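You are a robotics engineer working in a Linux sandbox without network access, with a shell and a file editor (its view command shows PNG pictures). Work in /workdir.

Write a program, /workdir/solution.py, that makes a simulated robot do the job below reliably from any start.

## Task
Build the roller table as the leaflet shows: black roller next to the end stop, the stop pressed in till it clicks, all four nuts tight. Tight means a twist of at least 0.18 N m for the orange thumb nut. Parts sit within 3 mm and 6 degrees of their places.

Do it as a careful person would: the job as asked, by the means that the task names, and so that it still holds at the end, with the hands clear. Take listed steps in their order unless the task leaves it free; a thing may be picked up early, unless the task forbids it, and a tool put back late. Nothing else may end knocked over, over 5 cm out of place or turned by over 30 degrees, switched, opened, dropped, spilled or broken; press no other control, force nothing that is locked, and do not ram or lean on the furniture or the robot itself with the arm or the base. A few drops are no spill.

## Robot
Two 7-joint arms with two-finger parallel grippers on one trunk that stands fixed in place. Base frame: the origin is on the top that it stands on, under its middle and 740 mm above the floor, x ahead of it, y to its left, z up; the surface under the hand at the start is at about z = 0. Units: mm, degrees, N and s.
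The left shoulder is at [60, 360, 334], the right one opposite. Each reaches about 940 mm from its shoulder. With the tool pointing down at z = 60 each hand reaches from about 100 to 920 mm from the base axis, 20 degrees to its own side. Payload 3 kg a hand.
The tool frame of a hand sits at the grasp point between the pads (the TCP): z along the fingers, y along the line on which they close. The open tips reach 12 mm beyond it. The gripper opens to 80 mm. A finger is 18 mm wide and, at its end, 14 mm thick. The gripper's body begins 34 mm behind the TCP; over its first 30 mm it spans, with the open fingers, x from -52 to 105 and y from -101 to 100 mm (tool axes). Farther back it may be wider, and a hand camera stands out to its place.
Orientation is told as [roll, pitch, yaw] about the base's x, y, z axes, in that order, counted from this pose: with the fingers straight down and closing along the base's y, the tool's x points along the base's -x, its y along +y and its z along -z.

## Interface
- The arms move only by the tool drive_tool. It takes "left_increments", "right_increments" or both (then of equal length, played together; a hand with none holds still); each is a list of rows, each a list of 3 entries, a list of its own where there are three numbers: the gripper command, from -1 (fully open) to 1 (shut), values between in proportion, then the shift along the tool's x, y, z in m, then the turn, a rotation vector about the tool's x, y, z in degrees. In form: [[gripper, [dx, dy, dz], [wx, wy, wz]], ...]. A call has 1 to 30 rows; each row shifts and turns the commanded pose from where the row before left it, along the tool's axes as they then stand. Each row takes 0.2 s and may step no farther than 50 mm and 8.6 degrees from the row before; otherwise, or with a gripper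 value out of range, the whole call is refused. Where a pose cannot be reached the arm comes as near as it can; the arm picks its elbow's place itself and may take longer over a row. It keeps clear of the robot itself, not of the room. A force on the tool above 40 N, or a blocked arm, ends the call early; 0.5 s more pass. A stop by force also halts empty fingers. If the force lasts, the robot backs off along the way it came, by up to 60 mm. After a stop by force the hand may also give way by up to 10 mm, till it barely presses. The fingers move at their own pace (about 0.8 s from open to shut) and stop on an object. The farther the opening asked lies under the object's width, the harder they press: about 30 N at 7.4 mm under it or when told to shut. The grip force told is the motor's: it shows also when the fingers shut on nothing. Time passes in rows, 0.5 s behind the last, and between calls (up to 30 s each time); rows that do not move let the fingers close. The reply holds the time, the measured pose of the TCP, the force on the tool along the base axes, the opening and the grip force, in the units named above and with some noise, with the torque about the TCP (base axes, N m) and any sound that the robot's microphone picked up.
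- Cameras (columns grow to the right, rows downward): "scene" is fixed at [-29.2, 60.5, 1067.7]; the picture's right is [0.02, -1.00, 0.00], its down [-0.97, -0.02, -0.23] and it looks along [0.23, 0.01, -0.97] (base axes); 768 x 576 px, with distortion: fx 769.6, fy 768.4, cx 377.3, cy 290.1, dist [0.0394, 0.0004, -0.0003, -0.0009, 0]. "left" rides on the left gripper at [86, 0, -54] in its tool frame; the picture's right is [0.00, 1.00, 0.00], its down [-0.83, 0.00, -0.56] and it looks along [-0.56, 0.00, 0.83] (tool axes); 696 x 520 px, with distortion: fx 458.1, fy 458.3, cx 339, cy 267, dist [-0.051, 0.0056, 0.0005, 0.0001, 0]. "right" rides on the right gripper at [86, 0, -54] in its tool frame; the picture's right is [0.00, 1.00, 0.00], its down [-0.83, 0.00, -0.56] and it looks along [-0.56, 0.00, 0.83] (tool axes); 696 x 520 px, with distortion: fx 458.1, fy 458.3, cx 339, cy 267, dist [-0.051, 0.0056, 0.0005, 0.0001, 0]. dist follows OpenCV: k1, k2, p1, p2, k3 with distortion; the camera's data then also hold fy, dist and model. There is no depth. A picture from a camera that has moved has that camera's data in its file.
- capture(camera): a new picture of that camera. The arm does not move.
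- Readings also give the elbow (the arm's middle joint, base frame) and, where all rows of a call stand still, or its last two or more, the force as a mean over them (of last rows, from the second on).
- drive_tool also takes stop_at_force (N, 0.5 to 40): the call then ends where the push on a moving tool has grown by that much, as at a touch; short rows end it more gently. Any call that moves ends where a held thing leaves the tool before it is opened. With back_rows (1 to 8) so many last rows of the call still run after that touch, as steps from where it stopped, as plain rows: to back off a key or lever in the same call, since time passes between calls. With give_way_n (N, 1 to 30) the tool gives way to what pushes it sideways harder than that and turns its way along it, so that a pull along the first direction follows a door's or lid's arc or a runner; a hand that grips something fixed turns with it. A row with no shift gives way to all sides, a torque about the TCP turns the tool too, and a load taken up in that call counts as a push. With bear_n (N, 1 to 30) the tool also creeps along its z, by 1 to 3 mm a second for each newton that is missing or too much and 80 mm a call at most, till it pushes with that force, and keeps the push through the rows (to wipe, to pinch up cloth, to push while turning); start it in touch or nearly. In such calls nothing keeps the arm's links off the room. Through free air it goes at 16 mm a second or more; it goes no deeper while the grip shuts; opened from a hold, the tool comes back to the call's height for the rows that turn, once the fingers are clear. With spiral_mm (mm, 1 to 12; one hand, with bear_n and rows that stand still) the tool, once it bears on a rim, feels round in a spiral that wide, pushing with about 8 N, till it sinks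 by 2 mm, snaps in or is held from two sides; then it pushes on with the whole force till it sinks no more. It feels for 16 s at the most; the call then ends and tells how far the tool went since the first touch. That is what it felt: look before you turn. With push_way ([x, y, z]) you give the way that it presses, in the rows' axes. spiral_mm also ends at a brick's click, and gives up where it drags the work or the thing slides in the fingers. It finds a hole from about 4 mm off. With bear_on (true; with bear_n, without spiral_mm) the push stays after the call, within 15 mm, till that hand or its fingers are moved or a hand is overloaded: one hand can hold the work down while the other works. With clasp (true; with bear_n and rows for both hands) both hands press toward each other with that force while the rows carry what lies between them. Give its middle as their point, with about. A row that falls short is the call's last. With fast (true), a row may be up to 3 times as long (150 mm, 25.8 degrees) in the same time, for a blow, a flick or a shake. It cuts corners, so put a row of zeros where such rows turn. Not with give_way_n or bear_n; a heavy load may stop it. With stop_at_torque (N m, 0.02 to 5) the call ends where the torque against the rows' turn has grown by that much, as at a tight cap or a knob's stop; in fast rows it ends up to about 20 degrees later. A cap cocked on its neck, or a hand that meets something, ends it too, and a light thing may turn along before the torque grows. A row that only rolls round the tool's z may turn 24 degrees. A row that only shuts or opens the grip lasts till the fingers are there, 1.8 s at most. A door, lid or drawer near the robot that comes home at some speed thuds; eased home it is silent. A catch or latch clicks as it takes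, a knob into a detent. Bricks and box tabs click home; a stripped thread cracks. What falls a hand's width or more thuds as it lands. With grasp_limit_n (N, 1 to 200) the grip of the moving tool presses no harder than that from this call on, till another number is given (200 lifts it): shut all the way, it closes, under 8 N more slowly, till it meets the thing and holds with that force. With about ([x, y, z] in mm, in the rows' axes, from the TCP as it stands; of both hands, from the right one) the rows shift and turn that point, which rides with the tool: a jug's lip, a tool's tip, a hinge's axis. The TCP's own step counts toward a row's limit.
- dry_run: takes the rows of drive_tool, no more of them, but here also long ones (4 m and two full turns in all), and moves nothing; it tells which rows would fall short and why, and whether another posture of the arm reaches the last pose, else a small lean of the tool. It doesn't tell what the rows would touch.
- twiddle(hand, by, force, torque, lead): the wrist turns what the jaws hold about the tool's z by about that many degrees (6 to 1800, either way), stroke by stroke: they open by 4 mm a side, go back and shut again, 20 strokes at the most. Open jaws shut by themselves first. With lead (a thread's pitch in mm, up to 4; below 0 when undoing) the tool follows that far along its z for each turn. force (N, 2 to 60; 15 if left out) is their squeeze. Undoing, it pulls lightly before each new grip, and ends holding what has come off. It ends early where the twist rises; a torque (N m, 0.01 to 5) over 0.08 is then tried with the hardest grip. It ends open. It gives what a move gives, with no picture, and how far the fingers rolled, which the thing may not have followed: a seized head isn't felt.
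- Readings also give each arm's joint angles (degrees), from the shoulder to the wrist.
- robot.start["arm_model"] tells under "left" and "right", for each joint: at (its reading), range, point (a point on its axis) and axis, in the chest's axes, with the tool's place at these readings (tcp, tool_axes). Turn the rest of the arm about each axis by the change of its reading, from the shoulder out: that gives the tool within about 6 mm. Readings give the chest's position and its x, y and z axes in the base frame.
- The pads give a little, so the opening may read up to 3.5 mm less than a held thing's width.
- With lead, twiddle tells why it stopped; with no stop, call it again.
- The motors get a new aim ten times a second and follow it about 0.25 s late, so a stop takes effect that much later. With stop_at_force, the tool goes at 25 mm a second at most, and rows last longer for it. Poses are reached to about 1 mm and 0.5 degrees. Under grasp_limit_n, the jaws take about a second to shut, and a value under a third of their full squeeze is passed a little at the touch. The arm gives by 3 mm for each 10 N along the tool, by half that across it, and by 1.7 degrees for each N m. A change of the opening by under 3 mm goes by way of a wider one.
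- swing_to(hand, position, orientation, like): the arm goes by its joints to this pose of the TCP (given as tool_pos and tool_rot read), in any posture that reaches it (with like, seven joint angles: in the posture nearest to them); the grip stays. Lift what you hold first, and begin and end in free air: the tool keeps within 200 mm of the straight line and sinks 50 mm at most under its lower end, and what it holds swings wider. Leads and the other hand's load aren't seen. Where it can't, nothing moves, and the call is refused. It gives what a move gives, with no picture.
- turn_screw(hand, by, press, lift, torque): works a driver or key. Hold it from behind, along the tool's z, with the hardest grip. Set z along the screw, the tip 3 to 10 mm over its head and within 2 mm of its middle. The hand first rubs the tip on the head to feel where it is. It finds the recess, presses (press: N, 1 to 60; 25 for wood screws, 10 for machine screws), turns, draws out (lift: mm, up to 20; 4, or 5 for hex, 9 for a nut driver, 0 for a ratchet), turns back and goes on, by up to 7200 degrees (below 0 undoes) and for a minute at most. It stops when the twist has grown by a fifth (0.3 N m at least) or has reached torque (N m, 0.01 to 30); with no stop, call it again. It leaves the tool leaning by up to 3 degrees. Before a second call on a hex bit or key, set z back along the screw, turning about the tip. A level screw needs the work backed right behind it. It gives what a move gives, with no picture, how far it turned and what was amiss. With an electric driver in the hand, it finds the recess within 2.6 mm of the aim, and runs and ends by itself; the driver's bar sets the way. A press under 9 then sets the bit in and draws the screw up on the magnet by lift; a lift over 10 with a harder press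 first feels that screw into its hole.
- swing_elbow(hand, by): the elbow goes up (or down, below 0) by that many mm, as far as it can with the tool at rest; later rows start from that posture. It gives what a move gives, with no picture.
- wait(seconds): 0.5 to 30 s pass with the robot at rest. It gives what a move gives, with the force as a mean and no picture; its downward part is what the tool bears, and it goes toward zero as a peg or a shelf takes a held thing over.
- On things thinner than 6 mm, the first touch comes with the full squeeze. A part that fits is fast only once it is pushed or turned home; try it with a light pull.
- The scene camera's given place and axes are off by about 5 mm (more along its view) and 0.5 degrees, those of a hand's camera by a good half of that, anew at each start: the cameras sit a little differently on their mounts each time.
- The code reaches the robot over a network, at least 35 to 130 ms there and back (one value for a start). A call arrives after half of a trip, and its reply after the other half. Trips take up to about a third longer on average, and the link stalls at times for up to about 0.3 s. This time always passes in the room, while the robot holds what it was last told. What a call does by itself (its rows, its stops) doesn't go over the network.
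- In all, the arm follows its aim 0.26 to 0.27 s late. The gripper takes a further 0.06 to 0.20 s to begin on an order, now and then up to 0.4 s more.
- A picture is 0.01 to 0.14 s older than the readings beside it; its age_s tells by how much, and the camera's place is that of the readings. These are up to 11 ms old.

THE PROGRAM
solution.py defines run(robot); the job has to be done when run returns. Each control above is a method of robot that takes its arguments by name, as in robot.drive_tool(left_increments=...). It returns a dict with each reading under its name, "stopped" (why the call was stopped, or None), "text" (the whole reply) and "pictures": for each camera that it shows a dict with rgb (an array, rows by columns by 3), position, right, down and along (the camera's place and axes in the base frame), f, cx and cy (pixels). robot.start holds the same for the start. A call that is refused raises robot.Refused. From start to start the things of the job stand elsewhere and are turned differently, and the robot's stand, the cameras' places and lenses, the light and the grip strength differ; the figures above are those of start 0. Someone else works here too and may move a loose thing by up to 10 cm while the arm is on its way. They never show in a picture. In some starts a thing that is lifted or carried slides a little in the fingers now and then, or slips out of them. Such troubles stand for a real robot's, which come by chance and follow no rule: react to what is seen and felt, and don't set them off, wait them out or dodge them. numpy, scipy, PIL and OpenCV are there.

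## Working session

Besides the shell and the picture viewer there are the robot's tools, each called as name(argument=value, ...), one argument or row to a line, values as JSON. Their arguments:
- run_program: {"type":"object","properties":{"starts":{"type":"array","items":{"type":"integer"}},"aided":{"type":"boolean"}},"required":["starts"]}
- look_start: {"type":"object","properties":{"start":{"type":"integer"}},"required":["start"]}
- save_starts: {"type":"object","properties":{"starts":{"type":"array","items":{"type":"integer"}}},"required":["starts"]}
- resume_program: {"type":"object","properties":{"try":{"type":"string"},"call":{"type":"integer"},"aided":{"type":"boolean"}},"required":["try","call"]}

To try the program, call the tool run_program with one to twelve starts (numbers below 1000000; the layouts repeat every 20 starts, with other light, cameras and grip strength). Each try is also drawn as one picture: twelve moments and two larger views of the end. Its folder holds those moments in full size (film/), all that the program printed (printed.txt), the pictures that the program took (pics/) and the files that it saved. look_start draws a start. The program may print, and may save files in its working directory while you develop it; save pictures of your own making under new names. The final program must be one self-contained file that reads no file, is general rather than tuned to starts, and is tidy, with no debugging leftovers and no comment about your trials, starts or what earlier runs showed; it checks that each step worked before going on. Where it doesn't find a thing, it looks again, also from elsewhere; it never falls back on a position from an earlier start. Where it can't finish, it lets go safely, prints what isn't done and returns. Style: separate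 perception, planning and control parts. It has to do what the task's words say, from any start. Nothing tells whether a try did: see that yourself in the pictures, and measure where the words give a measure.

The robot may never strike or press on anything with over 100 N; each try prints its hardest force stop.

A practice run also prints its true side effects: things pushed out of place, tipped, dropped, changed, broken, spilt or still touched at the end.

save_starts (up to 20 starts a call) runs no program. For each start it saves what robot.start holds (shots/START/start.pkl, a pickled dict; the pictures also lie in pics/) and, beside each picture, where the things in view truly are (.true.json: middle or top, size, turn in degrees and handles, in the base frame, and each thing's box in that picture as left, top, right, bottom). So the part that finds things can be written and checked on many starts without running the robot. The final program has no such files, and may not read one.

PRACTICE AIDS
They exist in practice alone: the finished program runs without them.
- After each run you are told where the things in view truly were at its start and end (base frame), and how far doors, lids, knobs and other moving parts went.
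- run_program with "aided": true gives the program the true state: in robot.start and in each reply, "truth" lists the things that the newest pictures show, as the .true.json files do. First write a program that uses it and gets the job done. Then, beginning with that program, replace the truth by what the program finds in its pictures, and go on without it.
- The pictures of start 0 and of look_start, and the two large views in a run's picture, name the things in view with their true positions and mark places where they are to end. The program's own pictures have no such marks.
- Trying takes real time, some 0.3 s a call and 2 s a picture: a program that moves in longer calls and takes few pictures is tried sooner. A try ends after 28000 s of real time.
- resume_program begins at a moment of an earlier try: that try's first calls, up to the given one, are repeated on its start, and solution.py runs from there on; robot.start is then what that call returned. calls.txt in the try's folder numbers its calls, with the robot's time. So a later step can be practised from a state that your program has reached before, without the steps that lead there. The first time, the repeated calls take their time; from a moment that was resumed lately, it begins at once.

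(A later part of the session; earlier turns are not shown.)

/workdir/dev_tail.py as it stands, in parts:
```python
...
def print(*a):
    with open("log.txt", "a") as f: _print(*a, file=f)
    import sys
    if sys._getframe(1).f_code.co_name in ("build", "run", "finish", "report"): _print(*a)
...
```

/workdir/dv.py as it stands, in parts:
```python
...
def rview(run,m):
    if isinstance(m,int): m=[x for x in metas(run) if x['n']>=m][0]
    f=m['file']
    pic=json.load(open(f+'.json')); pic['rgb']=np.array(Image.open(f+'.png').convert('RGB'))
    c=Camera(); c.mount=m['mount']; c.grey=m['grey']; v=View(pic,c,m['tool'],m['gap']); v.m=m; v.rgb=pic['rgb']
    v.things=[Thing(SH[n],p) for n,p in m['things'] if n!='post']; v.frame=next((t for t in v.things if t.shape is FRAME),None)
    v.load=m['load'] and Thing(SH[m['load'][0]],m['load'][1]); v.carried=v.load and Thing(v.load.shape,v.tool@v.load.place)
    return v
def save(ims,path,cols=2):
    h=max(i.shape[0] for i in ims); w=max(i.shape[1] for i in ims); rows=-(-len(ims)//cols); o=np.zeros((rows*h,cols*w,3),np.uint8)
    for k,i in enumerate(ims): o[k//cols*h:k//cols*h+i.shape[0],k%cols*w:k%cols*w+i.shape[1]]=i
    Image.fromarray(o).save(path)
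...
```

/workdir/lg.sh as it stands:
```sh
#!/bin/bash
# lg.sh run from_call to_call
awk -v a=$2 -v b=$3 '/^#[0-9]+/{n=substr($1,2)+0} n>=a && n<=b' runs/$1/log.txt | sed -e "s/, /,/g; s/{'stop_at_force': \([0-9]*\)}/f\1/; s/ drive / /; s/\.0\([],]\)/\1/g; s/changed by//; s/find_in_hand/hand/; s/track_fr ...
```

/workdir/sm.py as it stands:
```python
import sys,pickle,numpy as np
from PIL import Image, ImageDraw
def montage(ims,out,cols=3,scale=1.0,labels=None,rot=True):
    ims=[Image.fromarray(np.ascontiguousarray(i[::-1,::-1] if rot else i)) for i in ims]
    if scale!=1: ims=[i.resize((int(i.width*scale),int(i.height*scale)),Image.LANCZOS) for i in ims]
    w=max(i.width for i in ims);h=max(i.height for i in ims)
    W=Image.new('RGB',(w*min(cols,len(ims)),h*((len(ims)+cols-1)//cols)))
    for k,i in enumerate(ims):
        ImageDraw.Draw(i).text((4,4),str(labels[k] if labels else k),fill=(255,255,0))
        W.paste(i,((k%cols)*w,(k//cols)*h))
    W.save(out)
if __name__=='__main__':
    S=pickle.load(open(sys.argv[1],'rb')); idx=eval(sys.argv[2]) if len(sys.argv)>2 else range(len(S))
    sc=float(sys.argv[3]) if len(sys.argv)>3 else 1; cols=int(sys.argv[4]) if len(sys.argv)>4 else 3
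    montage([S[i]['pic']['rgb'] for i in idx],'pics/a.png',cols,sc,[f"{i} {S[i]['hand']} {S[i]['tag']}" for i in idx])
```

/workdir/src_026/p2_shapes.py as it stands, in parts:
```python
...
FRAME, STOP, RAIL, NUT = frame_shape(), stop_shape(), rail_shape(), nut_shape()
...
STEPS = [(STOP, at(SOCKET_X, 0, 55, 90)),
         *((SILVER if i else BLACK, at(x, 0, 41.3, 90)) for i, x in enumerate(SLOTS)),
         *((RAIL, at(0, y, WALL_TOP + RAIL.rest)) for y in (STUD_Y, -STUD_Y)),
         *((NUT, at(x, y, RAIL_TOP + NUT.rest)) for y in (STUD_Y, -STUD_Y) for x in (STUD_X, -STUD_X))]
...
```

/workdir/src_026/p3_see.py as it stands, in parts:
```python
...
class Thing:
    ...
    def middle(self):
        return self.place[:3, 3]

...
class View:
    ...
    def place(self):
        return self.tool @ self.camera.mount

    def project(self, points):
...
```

```bash
cd /workdir; ./lg.sh 027_start0 100 137 210; echo ......; ./lg.sh 027_start1 96 145 210
```

```text
#100 look
   stray end stop [406,-100,25] -> ([406,-99.4,25.1],[-0,-0,1],-180) 5
#101 236.9 r16  [380.6,-537.6,341] [-0.1,34.2,-0.1] F [1,0.3,-0.1] T -0.01 gap 79.9 q [-46,128,-10]  
#102 237.9 r2  [380.4,-540.4,339.9] [-0.1,34.2,-0.1] F [0.1,0.1,-0.7] T -0.02 gap 79.9 q [-46,128,-10]  
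#103 240.1 swing r0  [380.9,-540.3,340.4] [-0.2,34.2,-0.1] F [0.3,0.8,-0.2] T -0.05 gap 79.9 q [-1,128,-20]  
#104 241.1 r2  [379.8,-540.5,339.3] [-0.2,34.2,-0.1] F [-0.1,0.4,-1.3] T 0.03 gap 79.9 q [-1,129,-20]  
#105 dry every row is in reach
   plan (0,'left',0,[406,-99,25],[0,0,17],[0,0,0],[142,0,55],0,(12,5),[0,-0,0]) 10
#106 247.7 l27  [404.5,-99.3,92] [0,0.1,0.2] F [0.2,0.6,0.1] T -0.01 gap 35.8 q [22,122,66]  
#107 look
   fit refit end stop [-0.05,0.28,-0,0,0,0.06] 0.99 74
#108 251.0 l13 f6 [405.4,-99.8,41.9] [0,0.1,0.2] F [-0.3,-0.4,-0.6] T 0.01 gap 35.8 q [18,120,68]  
#109 252.6 l1  [405.4,-99.7,41.9] [0,0.1,0.2] F [0,0.5,-0.8] T 0.01 gap 11.5 q [18,120,68]  
#110 253.8 l3  [405.1,-99.4,53.6] [0,0.1,0.2] F [-0.3,-0.1,0.2] T 0.0 gap 11.5 q [19,120,67]  
== insert
#111 256.6 l11  [295,-2.4,94.7] [-0.1,0,-0.3] F [0,-0.2,-0.4] T 0.02 gap 11.5 q [26,150,66]  
#112 look
   fit hand end stop [-0.2,0.09,-0.34,0,0.4,0.01] 0.83 44
   fit frame [0.4,-0.81,-0,-0,0,0.03] 0.89 225
#113 258.1 l3  [294.6,-2.3,91] [-0.1,-0.5,-0.2] F [-0.9,-0.1,-0.2] T -0.01 gap 11.5 q [25,150,68]  
#114 259.1 l2  [295,-2.8,89.6] [-0.1,-0.5,-0.2] F [-0.5,-0.2,-0.4] T 0.0 gap 11.5 q [25,150,68]  
#115 263.2 l23 f5 [295.5,-2.8,72.3] [-0.1,-0.5,-0.2] F [0.5,0.2,0.8] T -0.02 gap 11.5 q [22,149,71] row 17: touch 
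   height 0.16
#116 264.8 l5 {'bear_n': 6} [295.8,-3,72] [0,-0.1,-0.3] F [0,1.6,6.2] T -0.04 gap 11.5 q [22,149,70]  
#117 266.4 l5 {'bear_n': 10} [295.9,-3,72] [0,-0.1,-0.3] F [-0.8,2.4,9.3] T 0.01 gap 11.5 q [22,149,70]  
#118 268.0 l5 {'bear_n': 15} [295.9,-3.1,71.9] [0.1,-0.1,-0.3] F [-1.7,3.5,12.1] T -0.01 gap 11.5 q [22,149,70]  
#119 269.6 l5 {'bear_n': 22} [296,-3.2,71.8] [-0.1,-0.2,-0.3] F [-3.9,3.5,23.8] T -0.01 gap 11.5 q [22,149,70]  
#120 271.2 l5 {'bear_n': 30} [295.8,-3.2,71.5] [0,-0.4,-0.3] F [-5.5,5.6,29.2] T -0.04 gap 11.5 q [22,149,71]  
#121 273.2 l1  [295.7,-3,71.8] [0,-0.3,-0.3] F [0.3,0.1,-1] T 0.02 gap 21.4 q [22,149,71]  
#122 275.2 l7  [295.3,-2.1,103.2] [0,-0.3,-0.2] F [-0.2,0.5,0.5] T 0.05 gap 21.4 q [26,150,65]  
#123 276.4 l3  [295.2,-3.7,112.6] [0,-0.4,-0.3] F [-0.1,-0.4,0.5] T 0.0 gap 21.4 q [28,150,63]  
#124 look
   fit frame [0.16,-0.05,-0,-0,0,0] 0.94 284
   fit check_seat end stop [0.18,-0.18,-0,-0,0,0] 1.0 60
== press_in end stop
#125 278.2 l4  [295.4,-3.6,111.5] [0,0.2,-0.3] F [0.1,0.2,0.2] T -0.01 gap 35.6 q [28,150,63]  
#126 look
   fit frame [-0.22,-0.03,-0,-0,0,0.01] 0.89 281
   fit check_seat end stop [0.17,-0.18,-0,-0,0,0] 1.0 60
#127 279.5 l1  [295.4,-3.6,111.5] [0,0.2,-0.3] F [-0.7,0.6,0.2] T -0.04 gap 0.0 q [28,150,63]  
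#128 280.7 l3  [295.3,-2.4,99.7] [0,0.2,-0.3] F [-1.1,-0.2,0.1] T 0.03 gap 0.0 q [26,150,65]  
#129 283.4 l18 f5 [295.7,-2.8,92.1] [0,0.2,-0.3] F [-1.2,-0.6,1.5] T -0.03 gap 0.0 q [25,150,66] row 10: touch 
#130 285.0 l5 {'bear_n': 6} [295.7,-2.7,92] [-0.1,0.1,-0.3] F [-1.5,0.1,5.5] T -0.02 gap 0.0 q [25,150,66]  
#131 286.6 l5 {'bear_n': 10} [295.7,-3,92] [-0.1,0.1,-0.3] F [-2.4,0.2,11.4] T 0.0 gap 0.0 q [25,150,66]  
#132 288.2 l5 {'bear_n': 15} [295.8,-3.2,91.9] [-0.1,0.1,-0.3] F [-3.3,1.9,13.3] T -0.01 gap 0.0 q [25,150,66]  
#133 289.8 l5 {'bear_n': 22} [295.9,-3.4,92.1] [0,0.1,-0.3] F [-4.3,3.2,19.6] T -0.03 gap 0.0 q [25,150,66]  
#134 291.5 l5 {'bear_n': 30} [295.9,-3.9,92] [0,0,-0.4] F [-5.5,5.3,29.1] T 0.03 gap 0.0 q [25,150,66]  
#135 293.1 l5  [296.1,-2,111.7] [0,0,-0.3] F [0.1,-1,-0.6] T 0.03 gap 0.0 q [28,150,62]  
#136 294.3 l3  [296.2,-4.4,121.6] [0,0,-0.3] F [-0.6,-0.8,0.1] T 0.01 gap 0.0 q [28,150,61]  
end stop: the end stop does not click
SKIP end stop the end stop does not click
== build_in rail
#137 dry every row is in reach
   plan (0,'left',1.7,[337,440,14],[-2.5,0,10.9],[0,20,0],[0,44,56],0,(18,-3.5),[0,20,90]) 15
......
#96 look
   stray end stop [403,-95,25] -> ([403.5,-95.3,24.7],[-0,-0,1],0) 5
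#97 249.8 r17  [379.5,-540.4,340.8] [-0.1,34.3,-0.1] F [-0.5,-0.7,0.2] T 0.0 gap 79.9 q [-32,128,-14]  
#98 dry every row is in reach
   plan (0,'left',0,[403,-95,25],[0,0,17],[0,0,0],[142,0,55],0,(12,5),[-0,0,-0]) 10
#99 255.9 l25  [402.7,-95.1,91.5] [0.2,-0.1,0.1] F [-0.3,0.4,-0.4] T 0.0 gap 35.4 q [27,122,69]  
#100 look
   fit refit end stop [0.12,-0.03,-0,0,0,-0.17] 0.97 74
#101 259.2 l13 f6 [404.2,-95.2,41.8] [0.2,0,-0.4] F [0.2,0.7,-0.5] T 0.0 gap 35.4 q [23,120,71]  
#102 260.4 l1  [404.2,-95.2,41.8] [0.2,0,-0.3] F [0,0.9,0.7] T -0.03 gap 11.5 q [23,120,71]  
#103 261.6 l3  [404.4,-95.2,53.3] [0.2,0,-0.3] F [-0.3,-0.3,-0.5] T -0.01 gap 11.5 q [24,121,70]  
== insert
#104 264.8 l12  [279.6,7.9,94] [-0.3,0,-1.3] F [0,-0.4,-0.5] T 0.01 gap 11.5 q [33,153,67]  
#105 look
   fit hand end stop [-0.68,0.1,0.42,0,-0.33,0.13] 0.74 46
   fit frame [-0.14,-0.05,-0,-0,0,-0.06] 0.92 220
#106 266.3 l3  [281,8.2,90.3] [0,0.1,-1.6] F [-0.7,0.6,-0.5] T 0.0 gap 11.5 q [32,153,68]  
#107 267.3 l2  [280.1,7.6,88.6] [0,0.1,-1.6] F [0.8,-0.9,0.3] T 0.0 gap 11.5 q [32,153,68]  
#108 271.4 l23 f5 [281.1,7.6,72] [-0.1,0.5,-1.6] F [0.1,0.4,1.3] T 0.06 gap 11.5 q [29,152,71] row 17: touch 
   height 0.35
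#109 273.0 l5 {'bear_n': 6} [281.3,7.6,71.8] [-0.1,0.4,-1.6] F [-1.7,0.3,5.2] T 0.07 gap 11.5 q [28,152,72]  
#110 274.6 l5 {'bear_n': 10} [281.4,7.7,71.7] [-0.2,0.3,-1.6] F [-1.2,-0.1,9.5] T 0.02 gap 11.5 q [28,152,72]  
#111 276.2 l5 {'bear_n': 15} [281.3,7.4,71.6] [0,0.2,-1.5] F [-0.7,3.4,14.7] T 0.0 gap 11.5 q [28,152,72]  
#112 277.9 l5 {'bear_n': 22} [281.4,7.4,71.5] [-0.1,0.3,-1.6] F [-4.5,3.3,21.8] T 0.04 gap 11.5 q [28,152,72]  
#113 279.5 l5 {'bear_n': 30} [281.5,7.2,68.5] [-0.1,0.3,-1.5] F [-2.4,4.9,26.8] T 0.0 gap 11.6 q [28,152,72]  
#114 281.6 l1  [281.4,7.3,68.7] [-0.1,0.3,-1.5] F [0,-0.6,-0.3] T 0.0 gap 21.7 q [28,152,72]  
#115 283.8 l8  [281.4,8,101.7] [-0.1,0.3,-1.5] F [0.6,-0.7,0] T 0.02 gap 21.7 q [35,153,64]  
#116 285.0 l3  [280.9,7.1,110.9] [-0.1,0.3,-1.5] F [-1.1,-0.3,0.1] T -0.02 gap 21.7 q [36,153,62]  
#117 look
   fit frame [-0.14,-0.09,-0,-0,0,0.03] 0.93 281
   fit check_seat end stop [0.13,-0.32,-0,-0,0,0] 0.95 60
== press_in end stop
#118 287.1 swing l0  [280.8,7,111] [-0.2,0.4,-1.5] F [-0.5,-0.2,-0.4] T 0.02 gap 21.7 q [7,153,56]  
#119 288.7 l4  [279.7,7.8,111.9] [-0.1,-0.1,-1.5] F [0.8,0.4,-0.9] T -0.01 gap 35.6 q [7,154,58]  
#120 look
   fit frame [-0.03,0.04,-0,-0,0,0.03] 0.94 283
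   fit check_seat end stop [0.14,-0.33,-0,-0,0,0] 0.95 60
#121 290.1 l1  [279.7,7.8,111.8] [-0.1,-0.1,-1.5] F [-0.5,-0.7,0.8] T 0.01 gap 0.3 q [7,154,58]  
#122 291.3 l3  [279.3,8.5,99.7] [0.4,0,-1.5] F [-0.1,0.4,0.8] T 0.01 gap 0.3 q [6,153,59]  
#123 293.8 l18 f5 [279.2,8.4,92.4] [-0.1,-0.1,-1.5] F [0.7,0.6,-0.2] T -0.01 gap 0.3 q [1,154,57] row 9: touch 
#124 295.4 l5 {'bear_n': 6} [279.2,7.9,92.3] [-0.1,-0.1,-1.5] F [-0.8,2,5.3] T -0.01 gap 0.3 q [1,153,57]  
#125 297.0 l5 {'bear_n': 10} [279.2,7.6,92.2] [-0.2,-0.1,-1.5] F [-1.3,2,10.2] T 0.0 gap 0.3 q [1,153,57]  
#126 298.6 l5 {'bear_n': 15} [279.2,7.7,92.2] [-0.2,-0.1,-1.5] F [-2.2,3.2,15.2] T -0.02 gap 0.3 q [1,153,57]  
#127 300.2 l5 {'bear_n': 22} [279.6,7.3,92] [-0.2,-0.1,-1.5] F [-4.9,4,21.2] T -0.01 gap 0.3 q [1,153,57]  
#128 301.9 l5 {'bear_n': 30} [279.6,6.9,92] [-0.2,-0.1,-1.5] F [-5.4,7,29] T 0.01 gap 0.3 q [1,153,57]  
#129 303.5 l5  [279.5,7.7,110.7] [-0.2,-0.1,-1.5] F [0.9,0.3,1] T 0.0 gap 0.3 q [2,154,57]  
#130 304.7 l3  [279.6,6.9,122.2] [-0.2,-0.1,-1.5] F [0.5,0.1,-1.2] T 0.02 gap 0.3 q [2,154,57]  
end stop: the end stop does not click
== recover
#131 308.8 l13  [349.5,130,340.2] [0.3,34.2,0.5] F [0,-0.3,-0.5] T -0.03 gap 79.9 q [-12,130,28]  
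#132 look
   fit frame [0.33,-0.18,-0,0,0,0.02] 0.78 552
   fit check_seat end stop [0.05,0.57,0,0,-0,0] 0.93 45
   fit refit black [-0.39,0.1,-0,0,0,-0.13] 0.88 130
   fit refit silver [-0.39,0.12,-0,0,-0,0.01] 0.91 129
   fit refit silver [-0.12,0.15,0,-0,-0,-0.04] 1.0 130
   fit refit silver [-0.42,0.25,0,-0,-0,-0.04] 1.0 129
   scene fra:283,150,0/-91 lea:448,138,0/-90 rai:329,-178,14/90 nut:205,-286,18/19 nut:205,-231,18/45 nut:261,-286,18/21 nut:261,-231,18/45 bla:230,-135,21/0 sil:230,-76,21/0 rai:357,442,14/91 sil:291,409,21/1 
== press_in end stop
#133 312.3 l13  [279.2,8.3,112.3] [0,0,-1.3] F [0.4,-0.2,-0.1] T 0.0 gap 35.8 q [5,154,58]  
#134 look
   fit frame [-0.11,0.41,-0,-0,0,-0.04] 0.95 278
   fit check_seat end stop [-0.33,0.09,-0,-0,0,0] 0.93 60
#135 313.6 l1  [279.3,8.3,112.4] [0,0,-1.2] F [-0.5,0.5,0.5] T 0.02 gap 0.0 q [5,154,58]  
#136 314.9 l3  [279.4,8,99.4] [0,0,-1.2] F [0.5,-0.4,-0.4] T 0.0 gap 0.0 q [5,154,58]  
#137 317.6 l18 f5 [279.4,6.9,92.2] [0.1,0,-1.2] F [-0.8,0,0.6] T -0.01 gap 0.0 q [5,153,58] row 11: touch 
#138 319.2 l5 {'bear_n': 6} [279.5,7,92.1] [-0.1,0,-1.3] F [-0.2,-0.7,4.8] T -0.02 gap 0.0 q [5,153,58]  
#139 320.8 l5 {'bear_n': 10} [279.7,6.6,92.1] [0,0,-1.3] F [-1.4,0,8.1] T -0.01 gap 0.0 q [5,153,58]  
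#140 322.4 l5 {'bear_n': 15} [279.7,6.5,92.2] [-0.1,-0.1,-1.2] F [-2.7,0.4,15.2] T -0.03 gap 0.0 q [5,153,58]  
#141 324.1 l5 {'bear_n': 22} [279.8,6.4,92.1] [-0.1,-0.1,-1.3] F [-4.2,2.2,21] T 0.02 gap 0.0 q [5,153,58]  
#142 325.7 l5 {'bear_n': 30} [279.8,6.1,92.1] [-0.1,-0.1,-1.3] F [-4.2,3.9,28.7] T 0.0 gap 0.0 q [5,153,58]  
#143 327.3 l5  [278.8,8,110.5] [0,0,-1.2] F [0.2,-0.3,0.9] T 0.01 gap 0.0 q [6,154,58]  
#144 328.5 l3  [280.2,5.9,122.3] [0,0,-1.7] F [0.3,0.5,0.6] T -0.05 gap 0.0 q [6,153,57]  
end stop: the end stop does not click
SKIP end stop the end stop does not click
== build_in rail
#145 dry every row is in reach
   plan (0,'left',1.2,[357,442,14],[-4.8,0,9.9],[0,-10,0],[0,44,56],0,(18,-3.5),[0,-10,-89]) 10
```

```bash
cd /workdir; cat > v.py <<'E'
from dv import *
ims=[]
for run,ns in (('027_start0',(30,107,112,124)),('027_start1',(30,100,105,117))):
    for n in ns:
        v=rview(run,n); st=[t for t in v.things if t.shape is STOP]
        t=st[0] if st else v.carried
        if t is None: t=Thing(STOP,v.frame.place@STEPS[0][1])
        p=v.project(t.middle[None])[0].astype(int); r=110
        im=np.pad(v.rgb,((r,r),(r,r),(0,0)))[p[1]:p[1]+2*r,p[0]:p[0]+2*r]
        ims.append(cv2.resize(im,None,fx=1.8,fy=1.8,interpolation=cv2.INTER_CUBIC))
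save(ims,'pics/a.png',4)
E
python v.py; cat runs/027_start0/printed.txt | tail -40 | cut -c1-250; ls runs/027_start0
```

```text
DROP end stop [235.0, -185.0, 133.0]
end stop: the end stop slipped out of the fingers
end stop: the right hand was stopped on its way
end stop: the right hand was stopped on its way
end stop: the end stop does not click
SKIP end stop the end stop does not click
DROP rail [336.0, 438.0, 99.0]
rail: the rail slipped out of the fingers
DROP rail [332.0, -187.0, 106.0]
rail: the rail slipped out of the fingers
DROP nut [329.0, -180.0, 85.0]
nut: the nut slipped out of the fingers
DROP nut [265.0, -292.0, 115.0]
nut: the nut slipped out of the fingers
DROP nut [263.0, -210.0, 111.0]
nut: the nut slipped out of the fingers
nut: the right hand was stopped on its way
nut: the right hand was stopped on its way
nut: no nut can be reached
nut: no nut can be reached
nut: no nut can be reached
nut: no nut can be reached
SKIP nut no nut can be reached
end
calls.txt
film
film.png
log.txt
meta.pkl
pics
printed.txt
solution.py
```

View /workdir/pics/a.png

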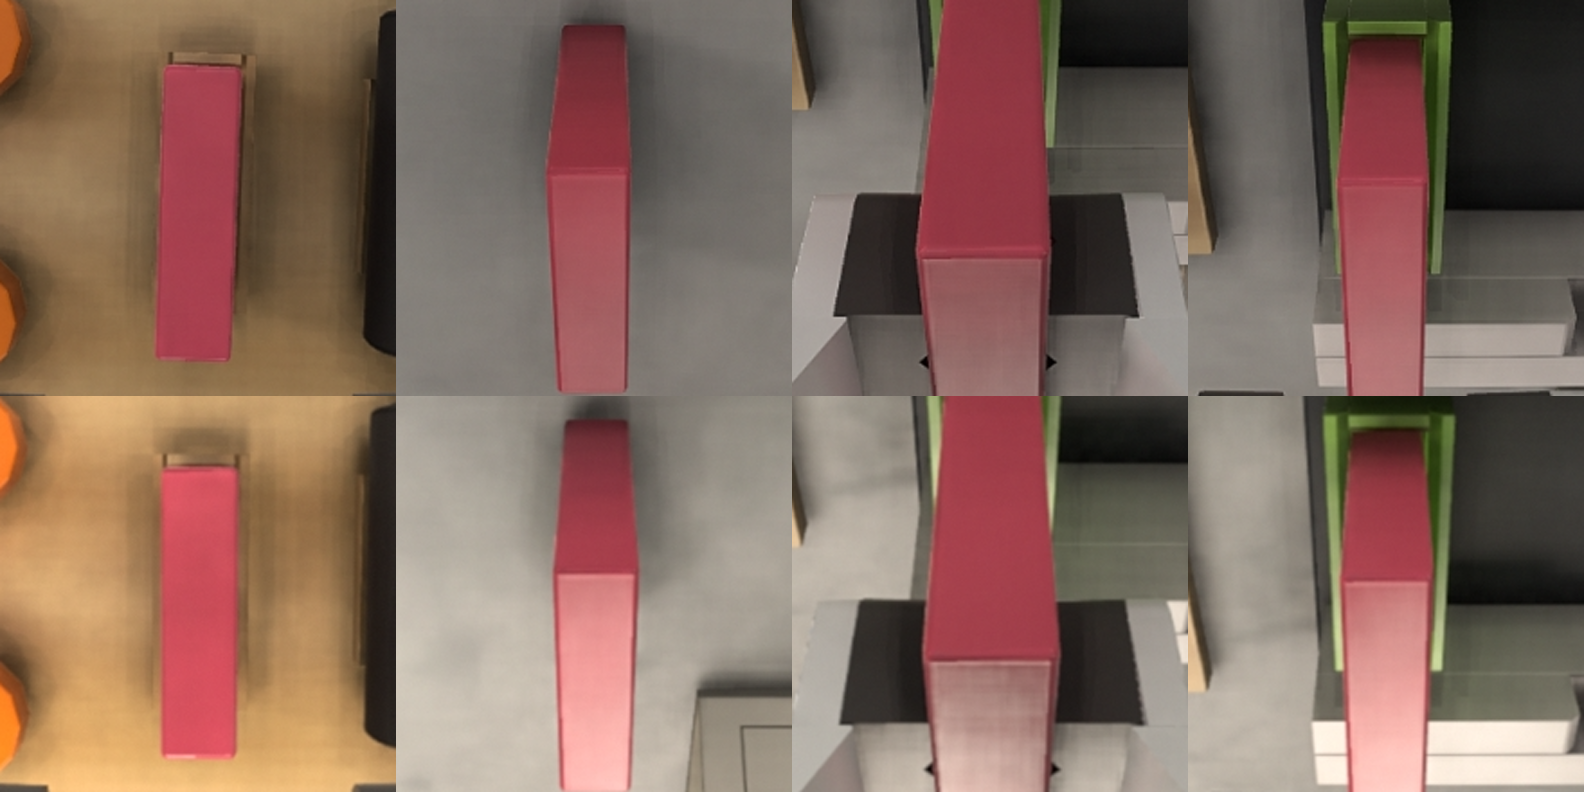

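```bash
cd /workdir; python - <<'E'
import json
d=json.load(open('shots/0/pics/000_scene.true.json')) if __import__('os').path.exists('shots/0/pics/000_scene.true.json') else None
import glob
f=glob.glob('shots/0/**/*scene*.true.json',recursive=True); print(f)
d=json.load(open(f[0])); 
for t in (d if isinstance(d,list) else d.get('things',d)):
    if 'stop' in str(t): print(t)
E
grep -H "slipped" runs/0{1,2}*/printed.txt | grep -v "^runs/02[1257]_" | cut -c1-120 | head -40; ls runs | tr '\n' ' '; ./lg.sh 027_start8 96 150 200 | grep -v "fit\|look"
```

```text
['shots/0/pics/000_scene.true.json']
{'name': 'pink end stop', 'centre': [234.0, -185.0, 33.0], 'size': [12.0, 46.0, 50.0], 'yaw': -90.0, 'tilt': 0, 'foot_top_z': [8.0, 58.0], 'box': [546, 262, 563, 302]}
runs/014_start1/printed.txt:silver roller: the silver roller slipped out of the fingers
runs/014_start2/printed.txt:silver roller: the silver roller slipped out of the fingers
runs/014_start2/printed.txt:rail: the rail slipped out of the fingers
runs/014_start5/printed.txt:black roller: the black roller slipped out of the fingers
runs/015_start1/printed.txt:rail: the rail slipped out of the fingers
runs/015_start2/printed.txt:silver roller: the silver roller slipped out of the fingers
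runs/015_start2/printed.txt:rail: the rail slipped out of the fingers
runs/015_start5/printed.txt:silver roller: the silver roller slipped out of the fingers
runs/020_start10/printed.txt:nut: the nut slipped out of the fingers
runs/020_start12/printed.txt:silver roller: the silver roller slipped out of the fingers
runs/020_start13/printed.txt:black roller: the black roller slipped out of the fingers
runs/020_start8/printed.txt:end stop: the end stop slipped out of the fingers
runs/020_start8/printed.txt:rail: the rail slipped out of the fingers
runs/023_start14/printed.txt:end stop: the end stop slipped out of the fingers
runs/023_start14/printed.txt:black roller: the black roller slipped out of the fingers
runs/023_start14/printed.txt:silver roller: the silver roller slipped out of the fingers
runs/023_start15/printed.txt:end stop: the end stop slipped out of the fingers
runs/023_start15/printed.txt:black roller: the black roller slipped out of the fingers
runs/023_start15/printed.txt:silver roller: the silver roller slipped out of the fingers
runs/023_start15/printed.txt:silver roller: the silver roller slipped out of the fingers
runs/023_start15/printed.txt:rail: the rail slipped out of the fingers
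runs/023_start15/printed.txt:rail: the rail slipped out of the fingers
runs/023_start15/printed.txt:nut: the nut slipped out of the fingers
runs/023_start15/printed.txt:nut: the nut slipped out of the fingers
runs/023_start15/printed.txt:nut: the nut slipped out of the fingers
runs/024_start20/printed.txt:rail: the rail slipped out of the fingers
runs/026_start25/printed.txt:silver roller: the silver roller slipped out of the fingers
runs/026_start25/printed.txt:nut: the nut slipped out of the fingers
002_start0 003_start0 004_start0 005_start0 006_start0 007_start10 007_start12 007_start2 007_start4 007_start6 007_start8 007_start9 008_start0 009_start0 010_start0 011_start0 012_start0 012_start4 012_start7 013_start0 014_start0 014_start1 014_start2 014_start3 014_start4 014_start5 015_start0 015_start1 015_start2 015_start3 015_start4 015_start5 016_start2 016_start3 017_start1 017_start5 018_start5 019_start4 020_start10 020_start11 020_start12 020_start13 020_start6 020_start7 020_start8 020_start9 021_start14 021_start15 021_start16 021_start17 021_start18 022_start14 022_start15 023_start14 023_start15 024_start19 024_start20 024_start21 024_start22 024_start23 024_start24 025_start22 026_start25 026_start26 026_start42 026_start43 027_start0 027_start1 027_start8 #96 237.5 l6  [444.8,-96.2,173.3] [-0.4,33.8,-0.4] F [-0.1,-0.1,-1.1] T 0.0 gap 79.7 q [0,94,33]  
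#98 241.6 l17  [394.9,-70.2,137.5] [-0.2,5,-70.1] F [-0.4,0.8,0.5] T 0.0 gap 79.7 q [3,125,-15]  
#100 244.8 l12  [378.3,-96.2,137.3] [0.1,4.9,-0.2] F [0.3,-0.4,-0.1] T -0.03 gap 79.7 q [-2,124,49]  
#102 248.9 l17  [403.4,-97.7,139.6] [0.1,15.3,69.9] F [-0.1,-0.5,0.3] T 0.04 gap 79.7 q [-8,127,95]  
   stray end stop [404,-96,6] -> ([405.6,-96.6,5.9],[0.01,1,0.01],-180) 5
   plan None 0
== relay
#104 268.2 l27  [378.4,537.9,340.9] [0.1,34.1,0.2] F [-0.2,0.1,-0.2] T 0.0 gap 79.7 q [-47,128,-10]  
#105 269.2 l2  [380.3,541.3,340] [0.1,34.1,0.2] F [0.7,0.6,-0.2] T -0.02 gap 79.7 q [-47,128,-10]  
#106 271.5 swing l0  [380,541.1,339.8] [0.3,33.9,0.3] F [-0.3,-0.1,0.3] T 0.02 gap 79.7 q [-1,129,-19]  
#107 272.5 l2  [380.2,540.1,340.9] [-0.3,34.4,0] F [0.3,-0.7,0.1] T 0.01 gap 79.7 q [-1,128,-20]  
#108 dry every row is in reach
   plan (0,'right',4.6,[406,-97,6],[-17.7,0,10.1],[0,-24,0],[404,-96,25],90,(46,-4.5),[0,-25,90]) 8
#109 278.3 r24  [404.7,-135.2,61.7] [0.5,-24.7,90] F [-0.1,0.1,0.3] T -0.02 gap 53.8 q [5,149,-136]  
#111 281.8 r14 f6 [405.5,-114.9,15.5] [0.5,-24.7,90] F [-0.1,0.3,-0.3] T 0.0 gap 53.8 q [5,143,-146]  
#112 283.5 r1  [405.2,-114.9,15.4] [0.5,-24.7,90] F [-0.6,0.6,-1] T 0.0 gap 45.1 q [5,143,-146]  
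#113 284.9 r4  [404.6,-115,27.4] [0.5,-24.7,90] F [-0.5,-0.3,-0.3] T 0.01 gap 45.1 q [5,144,-143]  
== put_down
#114 291.7 r30  [385.9,-109.6,87.1] [43.3,34.5,-23.3] F [0.7,0.3,-1.4] T -0.01 gap 45.1 q [0,151,-25]  
#115 295.1 r14  [403.3,-106.1,67.1] [-0.1,66,-90.1] F [0.1,0.1,-1] T 0.03 gap 45.1 q [-2,148,11]  
#117 296.5 r2  [403.7,-105.4,52.1] [-0.3,65.6,-90.3] F [-0.2,0.1,-1.1] T 0.02 gap 45.1 q [-2,147,9]  
#118 298.6 r13 f3 [404.2,-105.6,43.7] [-0.2,65.6,-90.2] F [-0.4,-0.3,1.7] T -0.02 gap 45.1 q [-2,146,8] row 8: touch 
#119 299.9 r1  [404.2,-105.6,43.6] [-0.2,65.5,-90.2] F [0.2,0.4,0.4] T -0.05 gap 54.1 q [-2,146,8]  
#120 301.9 r7  [405,-131,70.1] [-0.2,65.6,-90.2] F [0.4,-0.3,0.3] T -0.03 gap 54.1 q [-4,149,11]  
== inspect
#122 308.1 r25  [444.2,-94.9,151.1] [-0.4,34.2,-0.5] F [0.1,-0.1,-0.5] T 0.0 gap 80.3 q [-3,120,19]  
#124 311.8 r15  [396.2,-70.2,155.6] [-0.3,4.8,-70.1] F [1,0,-0.6] T -0.03 gap 80.3 q [-2,149,102]  
#126 315.1 r13  [377.8,-96.2,155.8] [-0.1,4.9,-0.2] F [0.1,0.4,-0.1] T -0.02 gap 80.3 q [-2,151,35]  
#128 318.3 r12  [395.1,-121.6,156] [0,4.8,70.1] F [-0.2,-0.1,-0.1] T 0.0 gap 80.3 q [-4,151,-30]  
   stray end stop [404,-96,25] -> ([403.9,-96.1,25.1],[0,0,1],0) 5
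#130 328.9 r17  [379,-540.1,340.6] [-0.1,34.2,-0.1] F [-0.3,-0.4,0.1] T -0.02 gap 80.3 q [-32,128,-14]  
#131 330.8 swing r0  [379.3,-540,340.6] [-0.1,34.2,0] F [0.2,-0.7,0] T -0.01 gap 80.3 q [-0,129,-20]  
#132 332.1 r2  [378.9,-540.2,339.7] [-0.1,34.2,0] F [-0.8,-0.1,-0.5] T -0.01 gap 80.3 q [-1,129,-20]  
#133 dry every row is in reach
   plan (0,'left',0.1,[404,-96,25],[0,0,17],[0,0,0],[142,0,55],0,(12,5),[0,-0,0]) 10
#134 338.7 l27  [404.4,-97.6,91.4] [-0.2,0.1,0.6] F [0.1,-0.2,0.2] T -0.01 gap 36.0 q [27,122,69]  
#136 342.0 l13 f6 [404.7,-97.2,44.2] [-0.2,0.1,0.6] F [-0.3,0.4,0.1] T 0.01 gap 36.0 q [23,120,72]  
#137 343.2 l1  [404.7,-97.2,44.1] [-0.2,0.1,0.6] F [0.1,0.2,-0.5] T -0.02 gap 11.2 q [23,120,72]  
#138 344.6 l4  [404.9,-96.4,56.3] [-0.2,0.1,0.6] F [-0.2,0.3,-0.3] T 0.02 gap 11.2 q [24,121,71]  
== insert
#139 347.7 l12  [266,11.9,97.9] [0.1,0.2,-13.9] F [0.8,0.2,-0.1] T -0.01 gap 11.2 q [37,155,54]  
#140 348.7 l2  [265.7,7.4,97] [0.1,0.2,-13.9] F [0.5,0.3,0.1] T 0.0 gap 11.2 q [37,154,56]  
#142 350.2 l3  [264.4,7.3,93] [-0.1,-1.1,-13.9] F [0.6,-0.6,-0.3] T -0.02 gap 11.2 q [35,155,59]  
#143 351.2 l2  [264.4,7.3,91] [-0.1,-1.1,-13.9] F [0.8,-0.1,-0.6] T -0.01 gap 11.2 q [34,154,60]  
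#144 353.4 l23 f5 [265.3,8.1,85.4] [0,-1.1,-13.5] F [0.1,0.6,-0.9] T 0.01 gap 11.2 q [33,154,62] row 8: touch 
   height 10.74
#145 358.2 l5 {'bear_n': 4,'spiral_mm': 3.5} [265.2,8.4,74.3] [0.1,-0.7,-14.1] F [0.7,1.3,-1.9] T -0.04 gap 11.2 q [30,154,64] row 5: it sank and bears again,or is held from two sides ['the left tool 
   height -0.36
#146 359.8 l5 {'bear_n': 6} [265.5,8.4,74.3] [0.2,-0.6,-14.1] F [0.8,1.7,4.4] T -0.03 gap 11.2 q [30,154,64]  
#147 361.7 l1  [265.7,8.5,74.2] [0.2,-0.4,-14.1] F [0.1,1,-0.4] T 0.01 gap 22.4 q [31,153,63]  
#148 363.7 l7  [265.4,9,114.4] [0.3,-0.8,-14.1] F [-0.8,0.3,-0.2] T 0.02 gap 22.4 q [39,155,52]  
== build_in rail
#150 366.2 swing l0  [265.7,9.1,114] [0.3,-0.9,-14.1] F [-0.2,-0.2,0.2] T 0.01 gap 22.4 q [12,155,49]  
```

```bash
cd /workdir; ./lg.sh 027_start0 410 482 230 | grep -v "^   fit refit \(sil\|bla\)\|look$" | cut -c1-230 | grep -v "^#.* [rl][0-9]*  \[" 
```

```text
   stray nut [222,-214,20] -> ([221.5,-214.6,12.2],[-0.11,-0,-0.99],-161) 4
   scene fra:297,140,0/-90 lea:417,256,0/-93 nut:207,-292,18/45 bla:233,-142,21/0 sil:233,-82,21/0 sil:270,536,21/0 sil:270,408,21/0 sil:270,344,21/0 sil:270,472,21/0 nut:222,-215,12/-161 [[2.51,0.2,2.11,0.15,-0.05,-0.08],[2.76,1.
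== build_in nut
   plan None 0
== relay
   plan None 0
   plan None 0
   plan None 0
   plan None 0
#415 dry every row is in reach
   plan (0,'right',17.1,[222,-215,12],[-3.9,0,12.4],[0,-32,0],[330,-180,21],78,(25.5,-2.5),[4,-26,-133]) 4
   fit refit nut [-0.31,-0.22,-0.63,-0,0,0] 0.58 124
#418 963.2 r14 f6 [224.3,-210.1,29.8] [3.2,-26.6,-133.2] F [0.1,0.5,1.3] T -0.02 gap 29.2 q [-4,168,-176] row 14: touch 
nut: the right hand was stopped on its way
== recover
   fit frame [0.02,0.1,0,0,-0,-0.06] 0.89 110
   fit refit nut [-0.6,1.68,-0,0,0,0] 0.95 95
== inspect
   stray nut [221,-214,20] -> ([220.4,-213.7,12.4],[0.11,0,-0.99],29) 4
   scene fra:297,140,0/-90 lea:417,256,0/-93 nut:206,-292,18/45 bla:232,-141,21/0 sil:232,-81,21/-1 sil:270,536,21/0 sil:270,408,21/0 sil:270,344,21/0 sil:270,472,21/0 nut:220,-214,12/29 [[2.51,0.2,2.11,0.15,-0.05,-0.08],[2.76,1.1
== build_in nut
   plan None 0
== relay
   plan None 0
   plan None 0
   plan None 0
   plan None 0
#430 dry every row is in reach
   plan (0,'right',14.1,[220,-214,12],[-0.9,0,12.4],[0,-32,0],[330,-180,21],78,(25.5,-2.5),[2,-26,-137]) 6
   fit refit nut [0.43,0.29,-0.67,-0,-0,0] 0.63 123
#433 1024.3 r13 f6 [221.3,-212.6,29.2] [1.8,-25.7,-136.9] F [-0.2,-0.2,1.6] T 0.03 gap 29.2 q [-13,169,-181] row 13: touch 
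nut: the right hand was stopped on its way
== recover
   fit frame [0.11,0.09,0,0,-0,0.04] 0.79 110
   fit refit nut [-0.02,1.87,-0,-0,0,0] 0.95 95
== inspect
   stray nut [220,-212,20] -> ([218.7,-212.4,12.2],[0.04,0,-1],119) 4
   scene fra:298,140,0/-90 lea:417,256,0/-93 nut:204,-290,18/45 bla:231,-140,21/-1 sil:232,-80,21/-1 sil:270,536,21/0 sil:270,408,21/0 sil:270,344,21/0 sil:270,472,21/0 nut:219,-212,12/119 [[2.51,0.2,2.11,0.15,-0.05,-0.08],[2.76,1
== build_in nut
   plan None 0
== relay
   plan None 0
   plan None 0
   plan None 0
   plan None 0
   plan None 0
== relay
#445 dry every row is in reach
   plan (0,'right',7.8,[204,-290,18],[2.2,0,7.5],[0,40,0],[330,-180,18],0,(25.5,-7.5),[-0,40,-15]) 34
   fit refit nut [0.47,0.26,-0,-0,-0,0] 0.94 68
#448 1083.3 r14 f6 [207,-290.7,25.6] [0.2,39.8,-15] F [0.5,-0.1,-0.3] T -0.02 gap 41.7 q [-17,169,-6]  
== put_down
   fit hand nut [0.35,0.23,-0.54,0,-0.11,0] 0.68 63
#454 1092.0 r13 f3 [332.7,-180,25.6] [0,39.9,-15.1] F [-0.6,-0.2,0.7] T 0.01 gap 24.2 q [-11,144,7] row 8: touch 
   plan None 0
== relay
   plan None 0
   plan None 0
   plan None 0
   plan None 0
#457 dry every row is in reach
   plan (0,'right',0.9,[331,-179,18],[0,0,4.5],[0,0,0],[80,-44,72],0,(25.5,-7.5),[0,-0,120]) 14
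   fit refit nut [-0.64,-0.39,-0,0,-0,0] 0.95 95
#461 1128.2 r13 f6 [329.5,-179,22.8] [0,0.1,119.3] F [-0.2,0.6,0.2] T -0.01 gap 42.0 q [-1,166,-84]  
== insert
   fit hand nut [0.14,0.22,-0.13,0,1.15,0] 0.68 75
   fit frame [0.05,-0.52,0,0,0,-0.09] 1.0 61
#468 1139.5 r19 f3 [252.3,60.2,83.2] [0,-0.9,119.5] F [-0.4,0.1,0.8] T -0.01 gap 23.8 q [11,145,-50] row 7: touch 
   height 6.27
#469 1143.1 r15 {'bear_n': 4} [252.7,59.9,83] [0.2,-1.1,19.4] F [2,-2.5,6.4] T 0.01 gap 23.7 q [-7,145,44]  
   fit frame [0.08,0.07,-0,0,0,0.02] 0.99 145
   fit check_seat nut [-0.17,-0.01,-0,-0,-0,0] 0.96 95
   fit check_seat nut [0.2,-1.47,-0,0,0,0] 0.21 95
== build_in nut
   plan None 0
== relay
   plan None 0
   plan None 0
   plan None 0
   plan None 0
nut: no nut can be reached
== recover
   fit frame [0.15,0.14,-0,0,-0,0.02] 0.96 128
   scene fra:297,139,0/-90 lea:417,256,0/-93 bla:231,-139,21/0 sil:232,-80,21/-1 sil:270,536,21/0 sil:271,409,21/0 sil:271,345,21/0 sil:270,472,21/0 nut:219,-212,12/119 [[2.51,0.2,2.11,0.15,-0.05,-0.08],[2.76,1.11,4.39,-0.37,0.04,
== build_in nut
   plan None 0
== relay
   plan None 0
   plan None 0
   plan None 0
   plan None 0
nut: no nut can be reached
== recover
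   fit frame [-0.12,0.02,-0,0,-0,-0.1] 0.97 123
   scene fra:297,139,0/-91 lea:417,256,0/-93 bla:231,-139,21/-1 sil:232,-80,21/-1 sil:270,536,21/0 sil:271,409,21/0 sil:271,345,21/0 sil:270,472,21/0 nut:219,-212,12/119 [[2.51,0.2,2.11,0.15,-0.05,-0.08],[2.76,1.11,4.39,-0.37,0.04
== build_in nut
   plan None 0
== relay
   plan None 0
   plan None 0
   plan None 0
   plan None 0
nut: no nut can be reached
== recover
   fit frame [0.04,-0.06,-0,0,-0,0.01] 0.93 119
   scene fra:297,139,0/-90 lea:417,256,0/-93 bla:231,-140,21/-1 sil:231,-80,21/-1 sil:270,536,21/0 sil:271,409,21/0 sil:271,345,21/0 sil:270,472,21/0 nut:219,-212,12/119 [[2.51,0.2,2.11,0.15,-0.05,-0.08],[2.76,1.11,4.39,-0.37,0.04
== build_in nut
   plan None 0
== relay
   plan None 0
   plan None 0
   plan None 0
   plan None 0
nut: no nut can be reached
SKIP nut no nut can be reached
end
```

```bash
cd /workdir; ./lg.sh 027_start1 618 667 260 | grep -v "^   fit refit \(sil\|bla\)\|look$" | grep -v "^#.* [rl][0-9]*  \["; grep -n DROP runs/027_start1/log.txt;  ./lg.sh 027_start1 262 356 260 | grep -v "^   fit refit \(sil\|bla\)\|look$" | grep -v "^#.* [rl][0-9]*  \[" 
```

```text
   stray nut [328,-96,18] -> ([329.8,-99,17.9],[0,0,1],165) 5
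#620 dry every row is in reach
   plan (0,'left',0,[330,-99,18],[0,0,4.5],[0,0,0],[80,-44,72],0,(25.5,-7.5),[-0,0,-30]) 14
   fit refit nut [-0.07,0.16,-0,-0,-0,0] 0.83 96
#623 1431.4 l14 f6 [330.2,-98.8,22] [0,0.1,-29.8] F [-0.6,-0.7,0] T 0.0 gap 42.1 q [15,128,46]  
== insert
   fit hand nut [0.06,-0.01,-0.19,-0,0.51,0] 0.55 82
   fit frame [-0.61,-0.09,0,-0,-0,-0.34] 0.97 100
#630 1442.1 l19 f3 [237.1,71.1,81.9] [0.1,-0.8,-31.6] F [-0.9,-1.1,-1.3] T 0.0 gap 25.1 q [27,167,32] row 8: touch 
   height 5.65
#631 1445.7 l15 {'bear_n': 4} [236.9,71,81.5] [-0.2,-0.5,-131.4] F [-4.7,0,1.7] T 0.0 gap 25.0 q [35,167,-71]  
   fit frame [-0.46,-0.29,-0,0,0,-0.02] 0.95 78
   fit check_seat nut [0.02,0.16,-0,0,0,0] 0.78 95
   fit check_seat nut [-0.49,0.87,-0,-0,-0,0] 0.2 95
== build_in nut
nut: no nut can be reached
== recover
   fit frame [0.99,-0.14,-0,0,-0,-0.11] 0.85 119
   fit frame [-0.46,-0.33,-0,-0,-0,0.09] 0.96 160
   fit frame [-0.05,-0.33,-0,0,-0,0.04] 0.91 220
   fit frame [-0.8,1.05,0,-0,-0,-0.2] 0.84 164
   fit frame [0.61,-0.32,0,0,-0,0.28] 0.9 87
   fit frame [0.05,-0.12,-0,0,-0,0.1] 0.91 80
   fit frame [-0.07,0.02,-0,0,-0,-0.18] 0.92 124
   fit frame [1.2,0.21,0,0,-0,-0.16] 0.86 114
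   fit frame [-1.32,-0.57,0,0,-0,0.09] 0.86 146
   fit frame [0.32,-0.3,-0,0,0,0.06] 0.85 170
   fit frame [-0.42,0.56,0,-0,-0,-0.19] 0.82 115
   fit frame [-0,-0,0,0,-0,-0] 0.0 1
   fit frame [-0,-0,0,0,-0,-0] 0.0 1
   scene fra:283,150,0/-92 lea:448,138,0/-90 bla:231,-138,21/-1 sil:231,-78,21/0 sil:293,345,21/1 sil:290,473,21/1 sil:288,537,21/1 [[0.4,-1.72,2.37,-0.16,0.06,-0.05],[-0.1,1.73,1.96,0.05,-0.01,-0.09]]
== build_in nut
nut: no nut can be reached
== recover
46:DROP end stop [276.0, -58.0, 105.0]
236:DROP rail [377.0, 309.0, 147.0]
331:DROP rail [338.0, -152.0, 118.0]
451:DROP nut [343.0, -110.0, 129.0]
627:DROP nut [328.0, -175.0, 121.0]
956:DROP nut [310.0, -53.0, 166.0]
   fit refit rail [-0.04,-0.12,0,0,0,-0.05] 0.88 84
#263 591.7 l14 f6 [358,445.5,25.1] [-0.1,20,-88.7] F [0.3,-0.9,0.3] T -0.01 gap 39.9 q [-10,159,-20]  
== insert
   fit hand rail [-0.24,0.22,0.37,-0,0.02,0.12] 0.7 50
   fit frame [-0.2,0.8,-0,-0,-0,-0.1] 0.78 103
#270 605.8 l29 f5 [239.3,153,67.1] [0,19.9,-91.7] F [-0.2,0.4,1.2] T -0.01 gap 17.4 q [23,166,-15] row 23: touch 
   height 0.53
   fit frame [0.45,-0.34,-0,-0,-0,-0.04] 1.0 14
   fit check_seat rail [0.05,0.38,0,-0,-0,-0.23] 0.79 66
== build_in nut
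   plan None 0
   plan None 0
   plan None 0
   plan None 0
== relay
#275 dry every row is in reach
   plan (0,'right',3.9,[261,-231,18],[1.7,0,7.2],[0,25,0],[328,-176,18],0,(25.5,-7.5),[0,25,15]) 112
   fit refit nut [0.47,-0.6,-0,0,0,0] 0.93 84
#278 627.4 r13 f6 [262.3,-230.3,25.5] [-0.2,24.9,15.3] F [-0.8,0.7,0] T 0.0 gap 42.0 q [-1,166,2]  
== put_down
   fit hand nut [0.54,-0.18,-1.38,-0,0.37,-0] 0.62 68
#284 635.9 r13 f3 [328.5,-175.8,25.4] [0,24.5,14.9] F [-0.7,-0.1,0.8] T 0.07 gap 24.4 q [-3,151,5] row 8: touch 
#287 dry every row is in reach
   plan (0,'right',0.9,[328,-176,18],[0,0,4.5],[0,0,0],[80,44,72],0,(25.5,-7.5),[-0,-0,-150]) 14
   fit refit nut [-0.87,0.35,-0,0,0,0] 0.78 96
#290 650.1 r13 f6 [327.2,-176.3,22.2] [0,-0.1,-149.8] F [-0.4,0,-0.5] T -0.05 gap 42.0 q [-2,165,-160]  
== insert
#294 dry every row is in reach
DROP nut [343,-110,129]
nut: the nut slipped out of the fingers
== recover
   fit frame [-0.33,-0.53,-0,0,0,0.05] 0.86 182
   fit refit nut [0.12,0.39,-0,-0,0,0] 0.93 97
   fit refit nut [0.07,0.31,-0,0,0,0] 0.95 96
   fit refit nut [0.13,0.22,-0,-0,0,0] 0.92 97
   fit frame [0.59,0.32,0,0,-0,-0] 0.9 137
   fit refit nut [0.13,-0.8,-0,-0,0,0] 0.9 94
   fit refit nut [-0.18,-0.63,-0,0,0,0] 0.9 92
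   fit refit nut [0.12,-0.57,-0,-0,0,0] 0.84 92
   fit frame [0.39,-0.04,0,0,-0,0.04] 0.88 130
   fit refit nut [0.13,0.58,-0,-0,0,0] 0.89 97
   fit refit nut [0.39,0.52,-0,0,0,0] 0.86 96
   fit refit nut [0.15,0.4,-0,-0,0,0] 0.9 96
   fit frame [-0.7,-0.16,0,-0,-0,0.07] 0.89 117
   fit refit nut [0.09,-0.25,-0,-0,0,0] 0.9 96
   fit refit nut [-0.04,-0.14,-0,-0,0,0] 0.85 94
   fit refit nut [0,-0.2,-0,-0,-0,0] 0.83 96
   fit frame [-0.07,0.18,-0,0,-0,-0.01] 0.95 148
   fit frame [-0,0,0,-0,0,0] 0.0 1
   fit frame [-0,0,0,-0,0,0] 0.0 1
   fit refit nut [-0.93,0.75,-0,0,0,0] 0.94 96
   fit refit nut [-0.43,0.92,-0,0,0,0] 0.94 96
   fit refit nut [-0.71,0.65,-0,0,0,0] 0.81 94
   fit frame [0.09,-0.19,-0,0,-0,-0.05] 0.78 139
   fit frame [0.1,0.09,-0,0,-0,0.04] 0.93 238
   fit frame [-0.13,-0.2,-0,-0,-0,0.09] 0.94 183
   fit frame [-0.28,0.49,0,0,-0,-0.02] 0.79 114
   fit frame [0.45,0.62,0,0,-0,0.02] 0.94 101
   fit frame [-0.15,-0.4,-0,0,-0,0.05] 0.96 78
   scene fra:283,150,0/-91 lea:448,138,0/-90 nut:204,-286,18/19 nut:204,-231,18/45 nut:260,-286,18/21 bla:229,-136,21/0 sil:230,-76,21/0 sil:292,345,21/1 sil:290,473,21/1 sil:288,537,21/1 [[0.4,-1.72,2.37,-0.16,0.06,-0.05],[-0.1,1.73,1.96,0.05,-0.01,-0.09]]
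== build_in nut
   plan None 0
   plan None 0
   plan None 0
== relay
#328 dry every row is in reach
   plan (0,'right',5.2,[204,-231,18],[2.2,0,7.5],[0,35,0],[328,-96,18],0,(25.5,-7.5),[0,35,45]) 34
   fit refit nut [0.57,-1.43,-0,0,0,0] 0.96 68
#331 721.5 r13 f6 [206.8,-228.6,26.5] [0.2,34.8,45] F [-0.4,-0.4,1.1] T -0.01 gap 42.1 q [18,166,6]  
== put_down
   fit hand nut [0.2,-0.1,-1.15,0,0.49,-0] 0.62 66
#337 730.7 r13 f3 [330.7,-95.5,26.6] [0.1,34.5,0.3] F [0.8,-0.4,0.5] T 0.02 gap 24.2 q [17,139,21] row 8: touch 
#342 dry every row is in reach
   plan (0,'left',0,[328,-96,18],[0,0,4.5],[0,0,0],[80,44,72],0,(25.5,-7.5),[-0,0,-30]) 28
   fit refit nut [-0.63,0.16,-0,0,0,0] 0.85 96
#345 750.8 l13 f6 [327.7,-96.2,22.1] [0.2,-0.1,-29.8] F [0.3,0.5,-0.7] T 0.02 gap 42.0 q [14,128,46]  
== insert
   fit hand nut [0.19,0.12,-0.05,0,1.22,0] 0.66 82
   fit frame [-0.34,-0.33,-0,-0,0,-0.14] 0.96 56
#352 760.8 l19 f3 [325.4,68.7,82.3] [0.1,-1.3,-31.4] F [1.1,0.1,-0.9] T 0.02 gap 25.5 q [19,157,25] row 8: touch 
   height 6.04
#353 764.4 l15 {'bear_n': 4} [325.2,68.7,82] [0,-1.3,-131.5] F [-0.5,0.8,4.4] T -0.03 gap 25.5 q [39,156,-72]  
   fit frame [-0.08,0.16,-0,0,0,0.16] 0.89 116
   fit check_seat nut [0.28,0.08,0,-0,-0,-0] 0.89 95
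   fit check_seat nut [-2.12,2.07,-0,-0,-0,0] 0.35 95
== build_in nut
   plan None 0
   plan None 0
== relay
```

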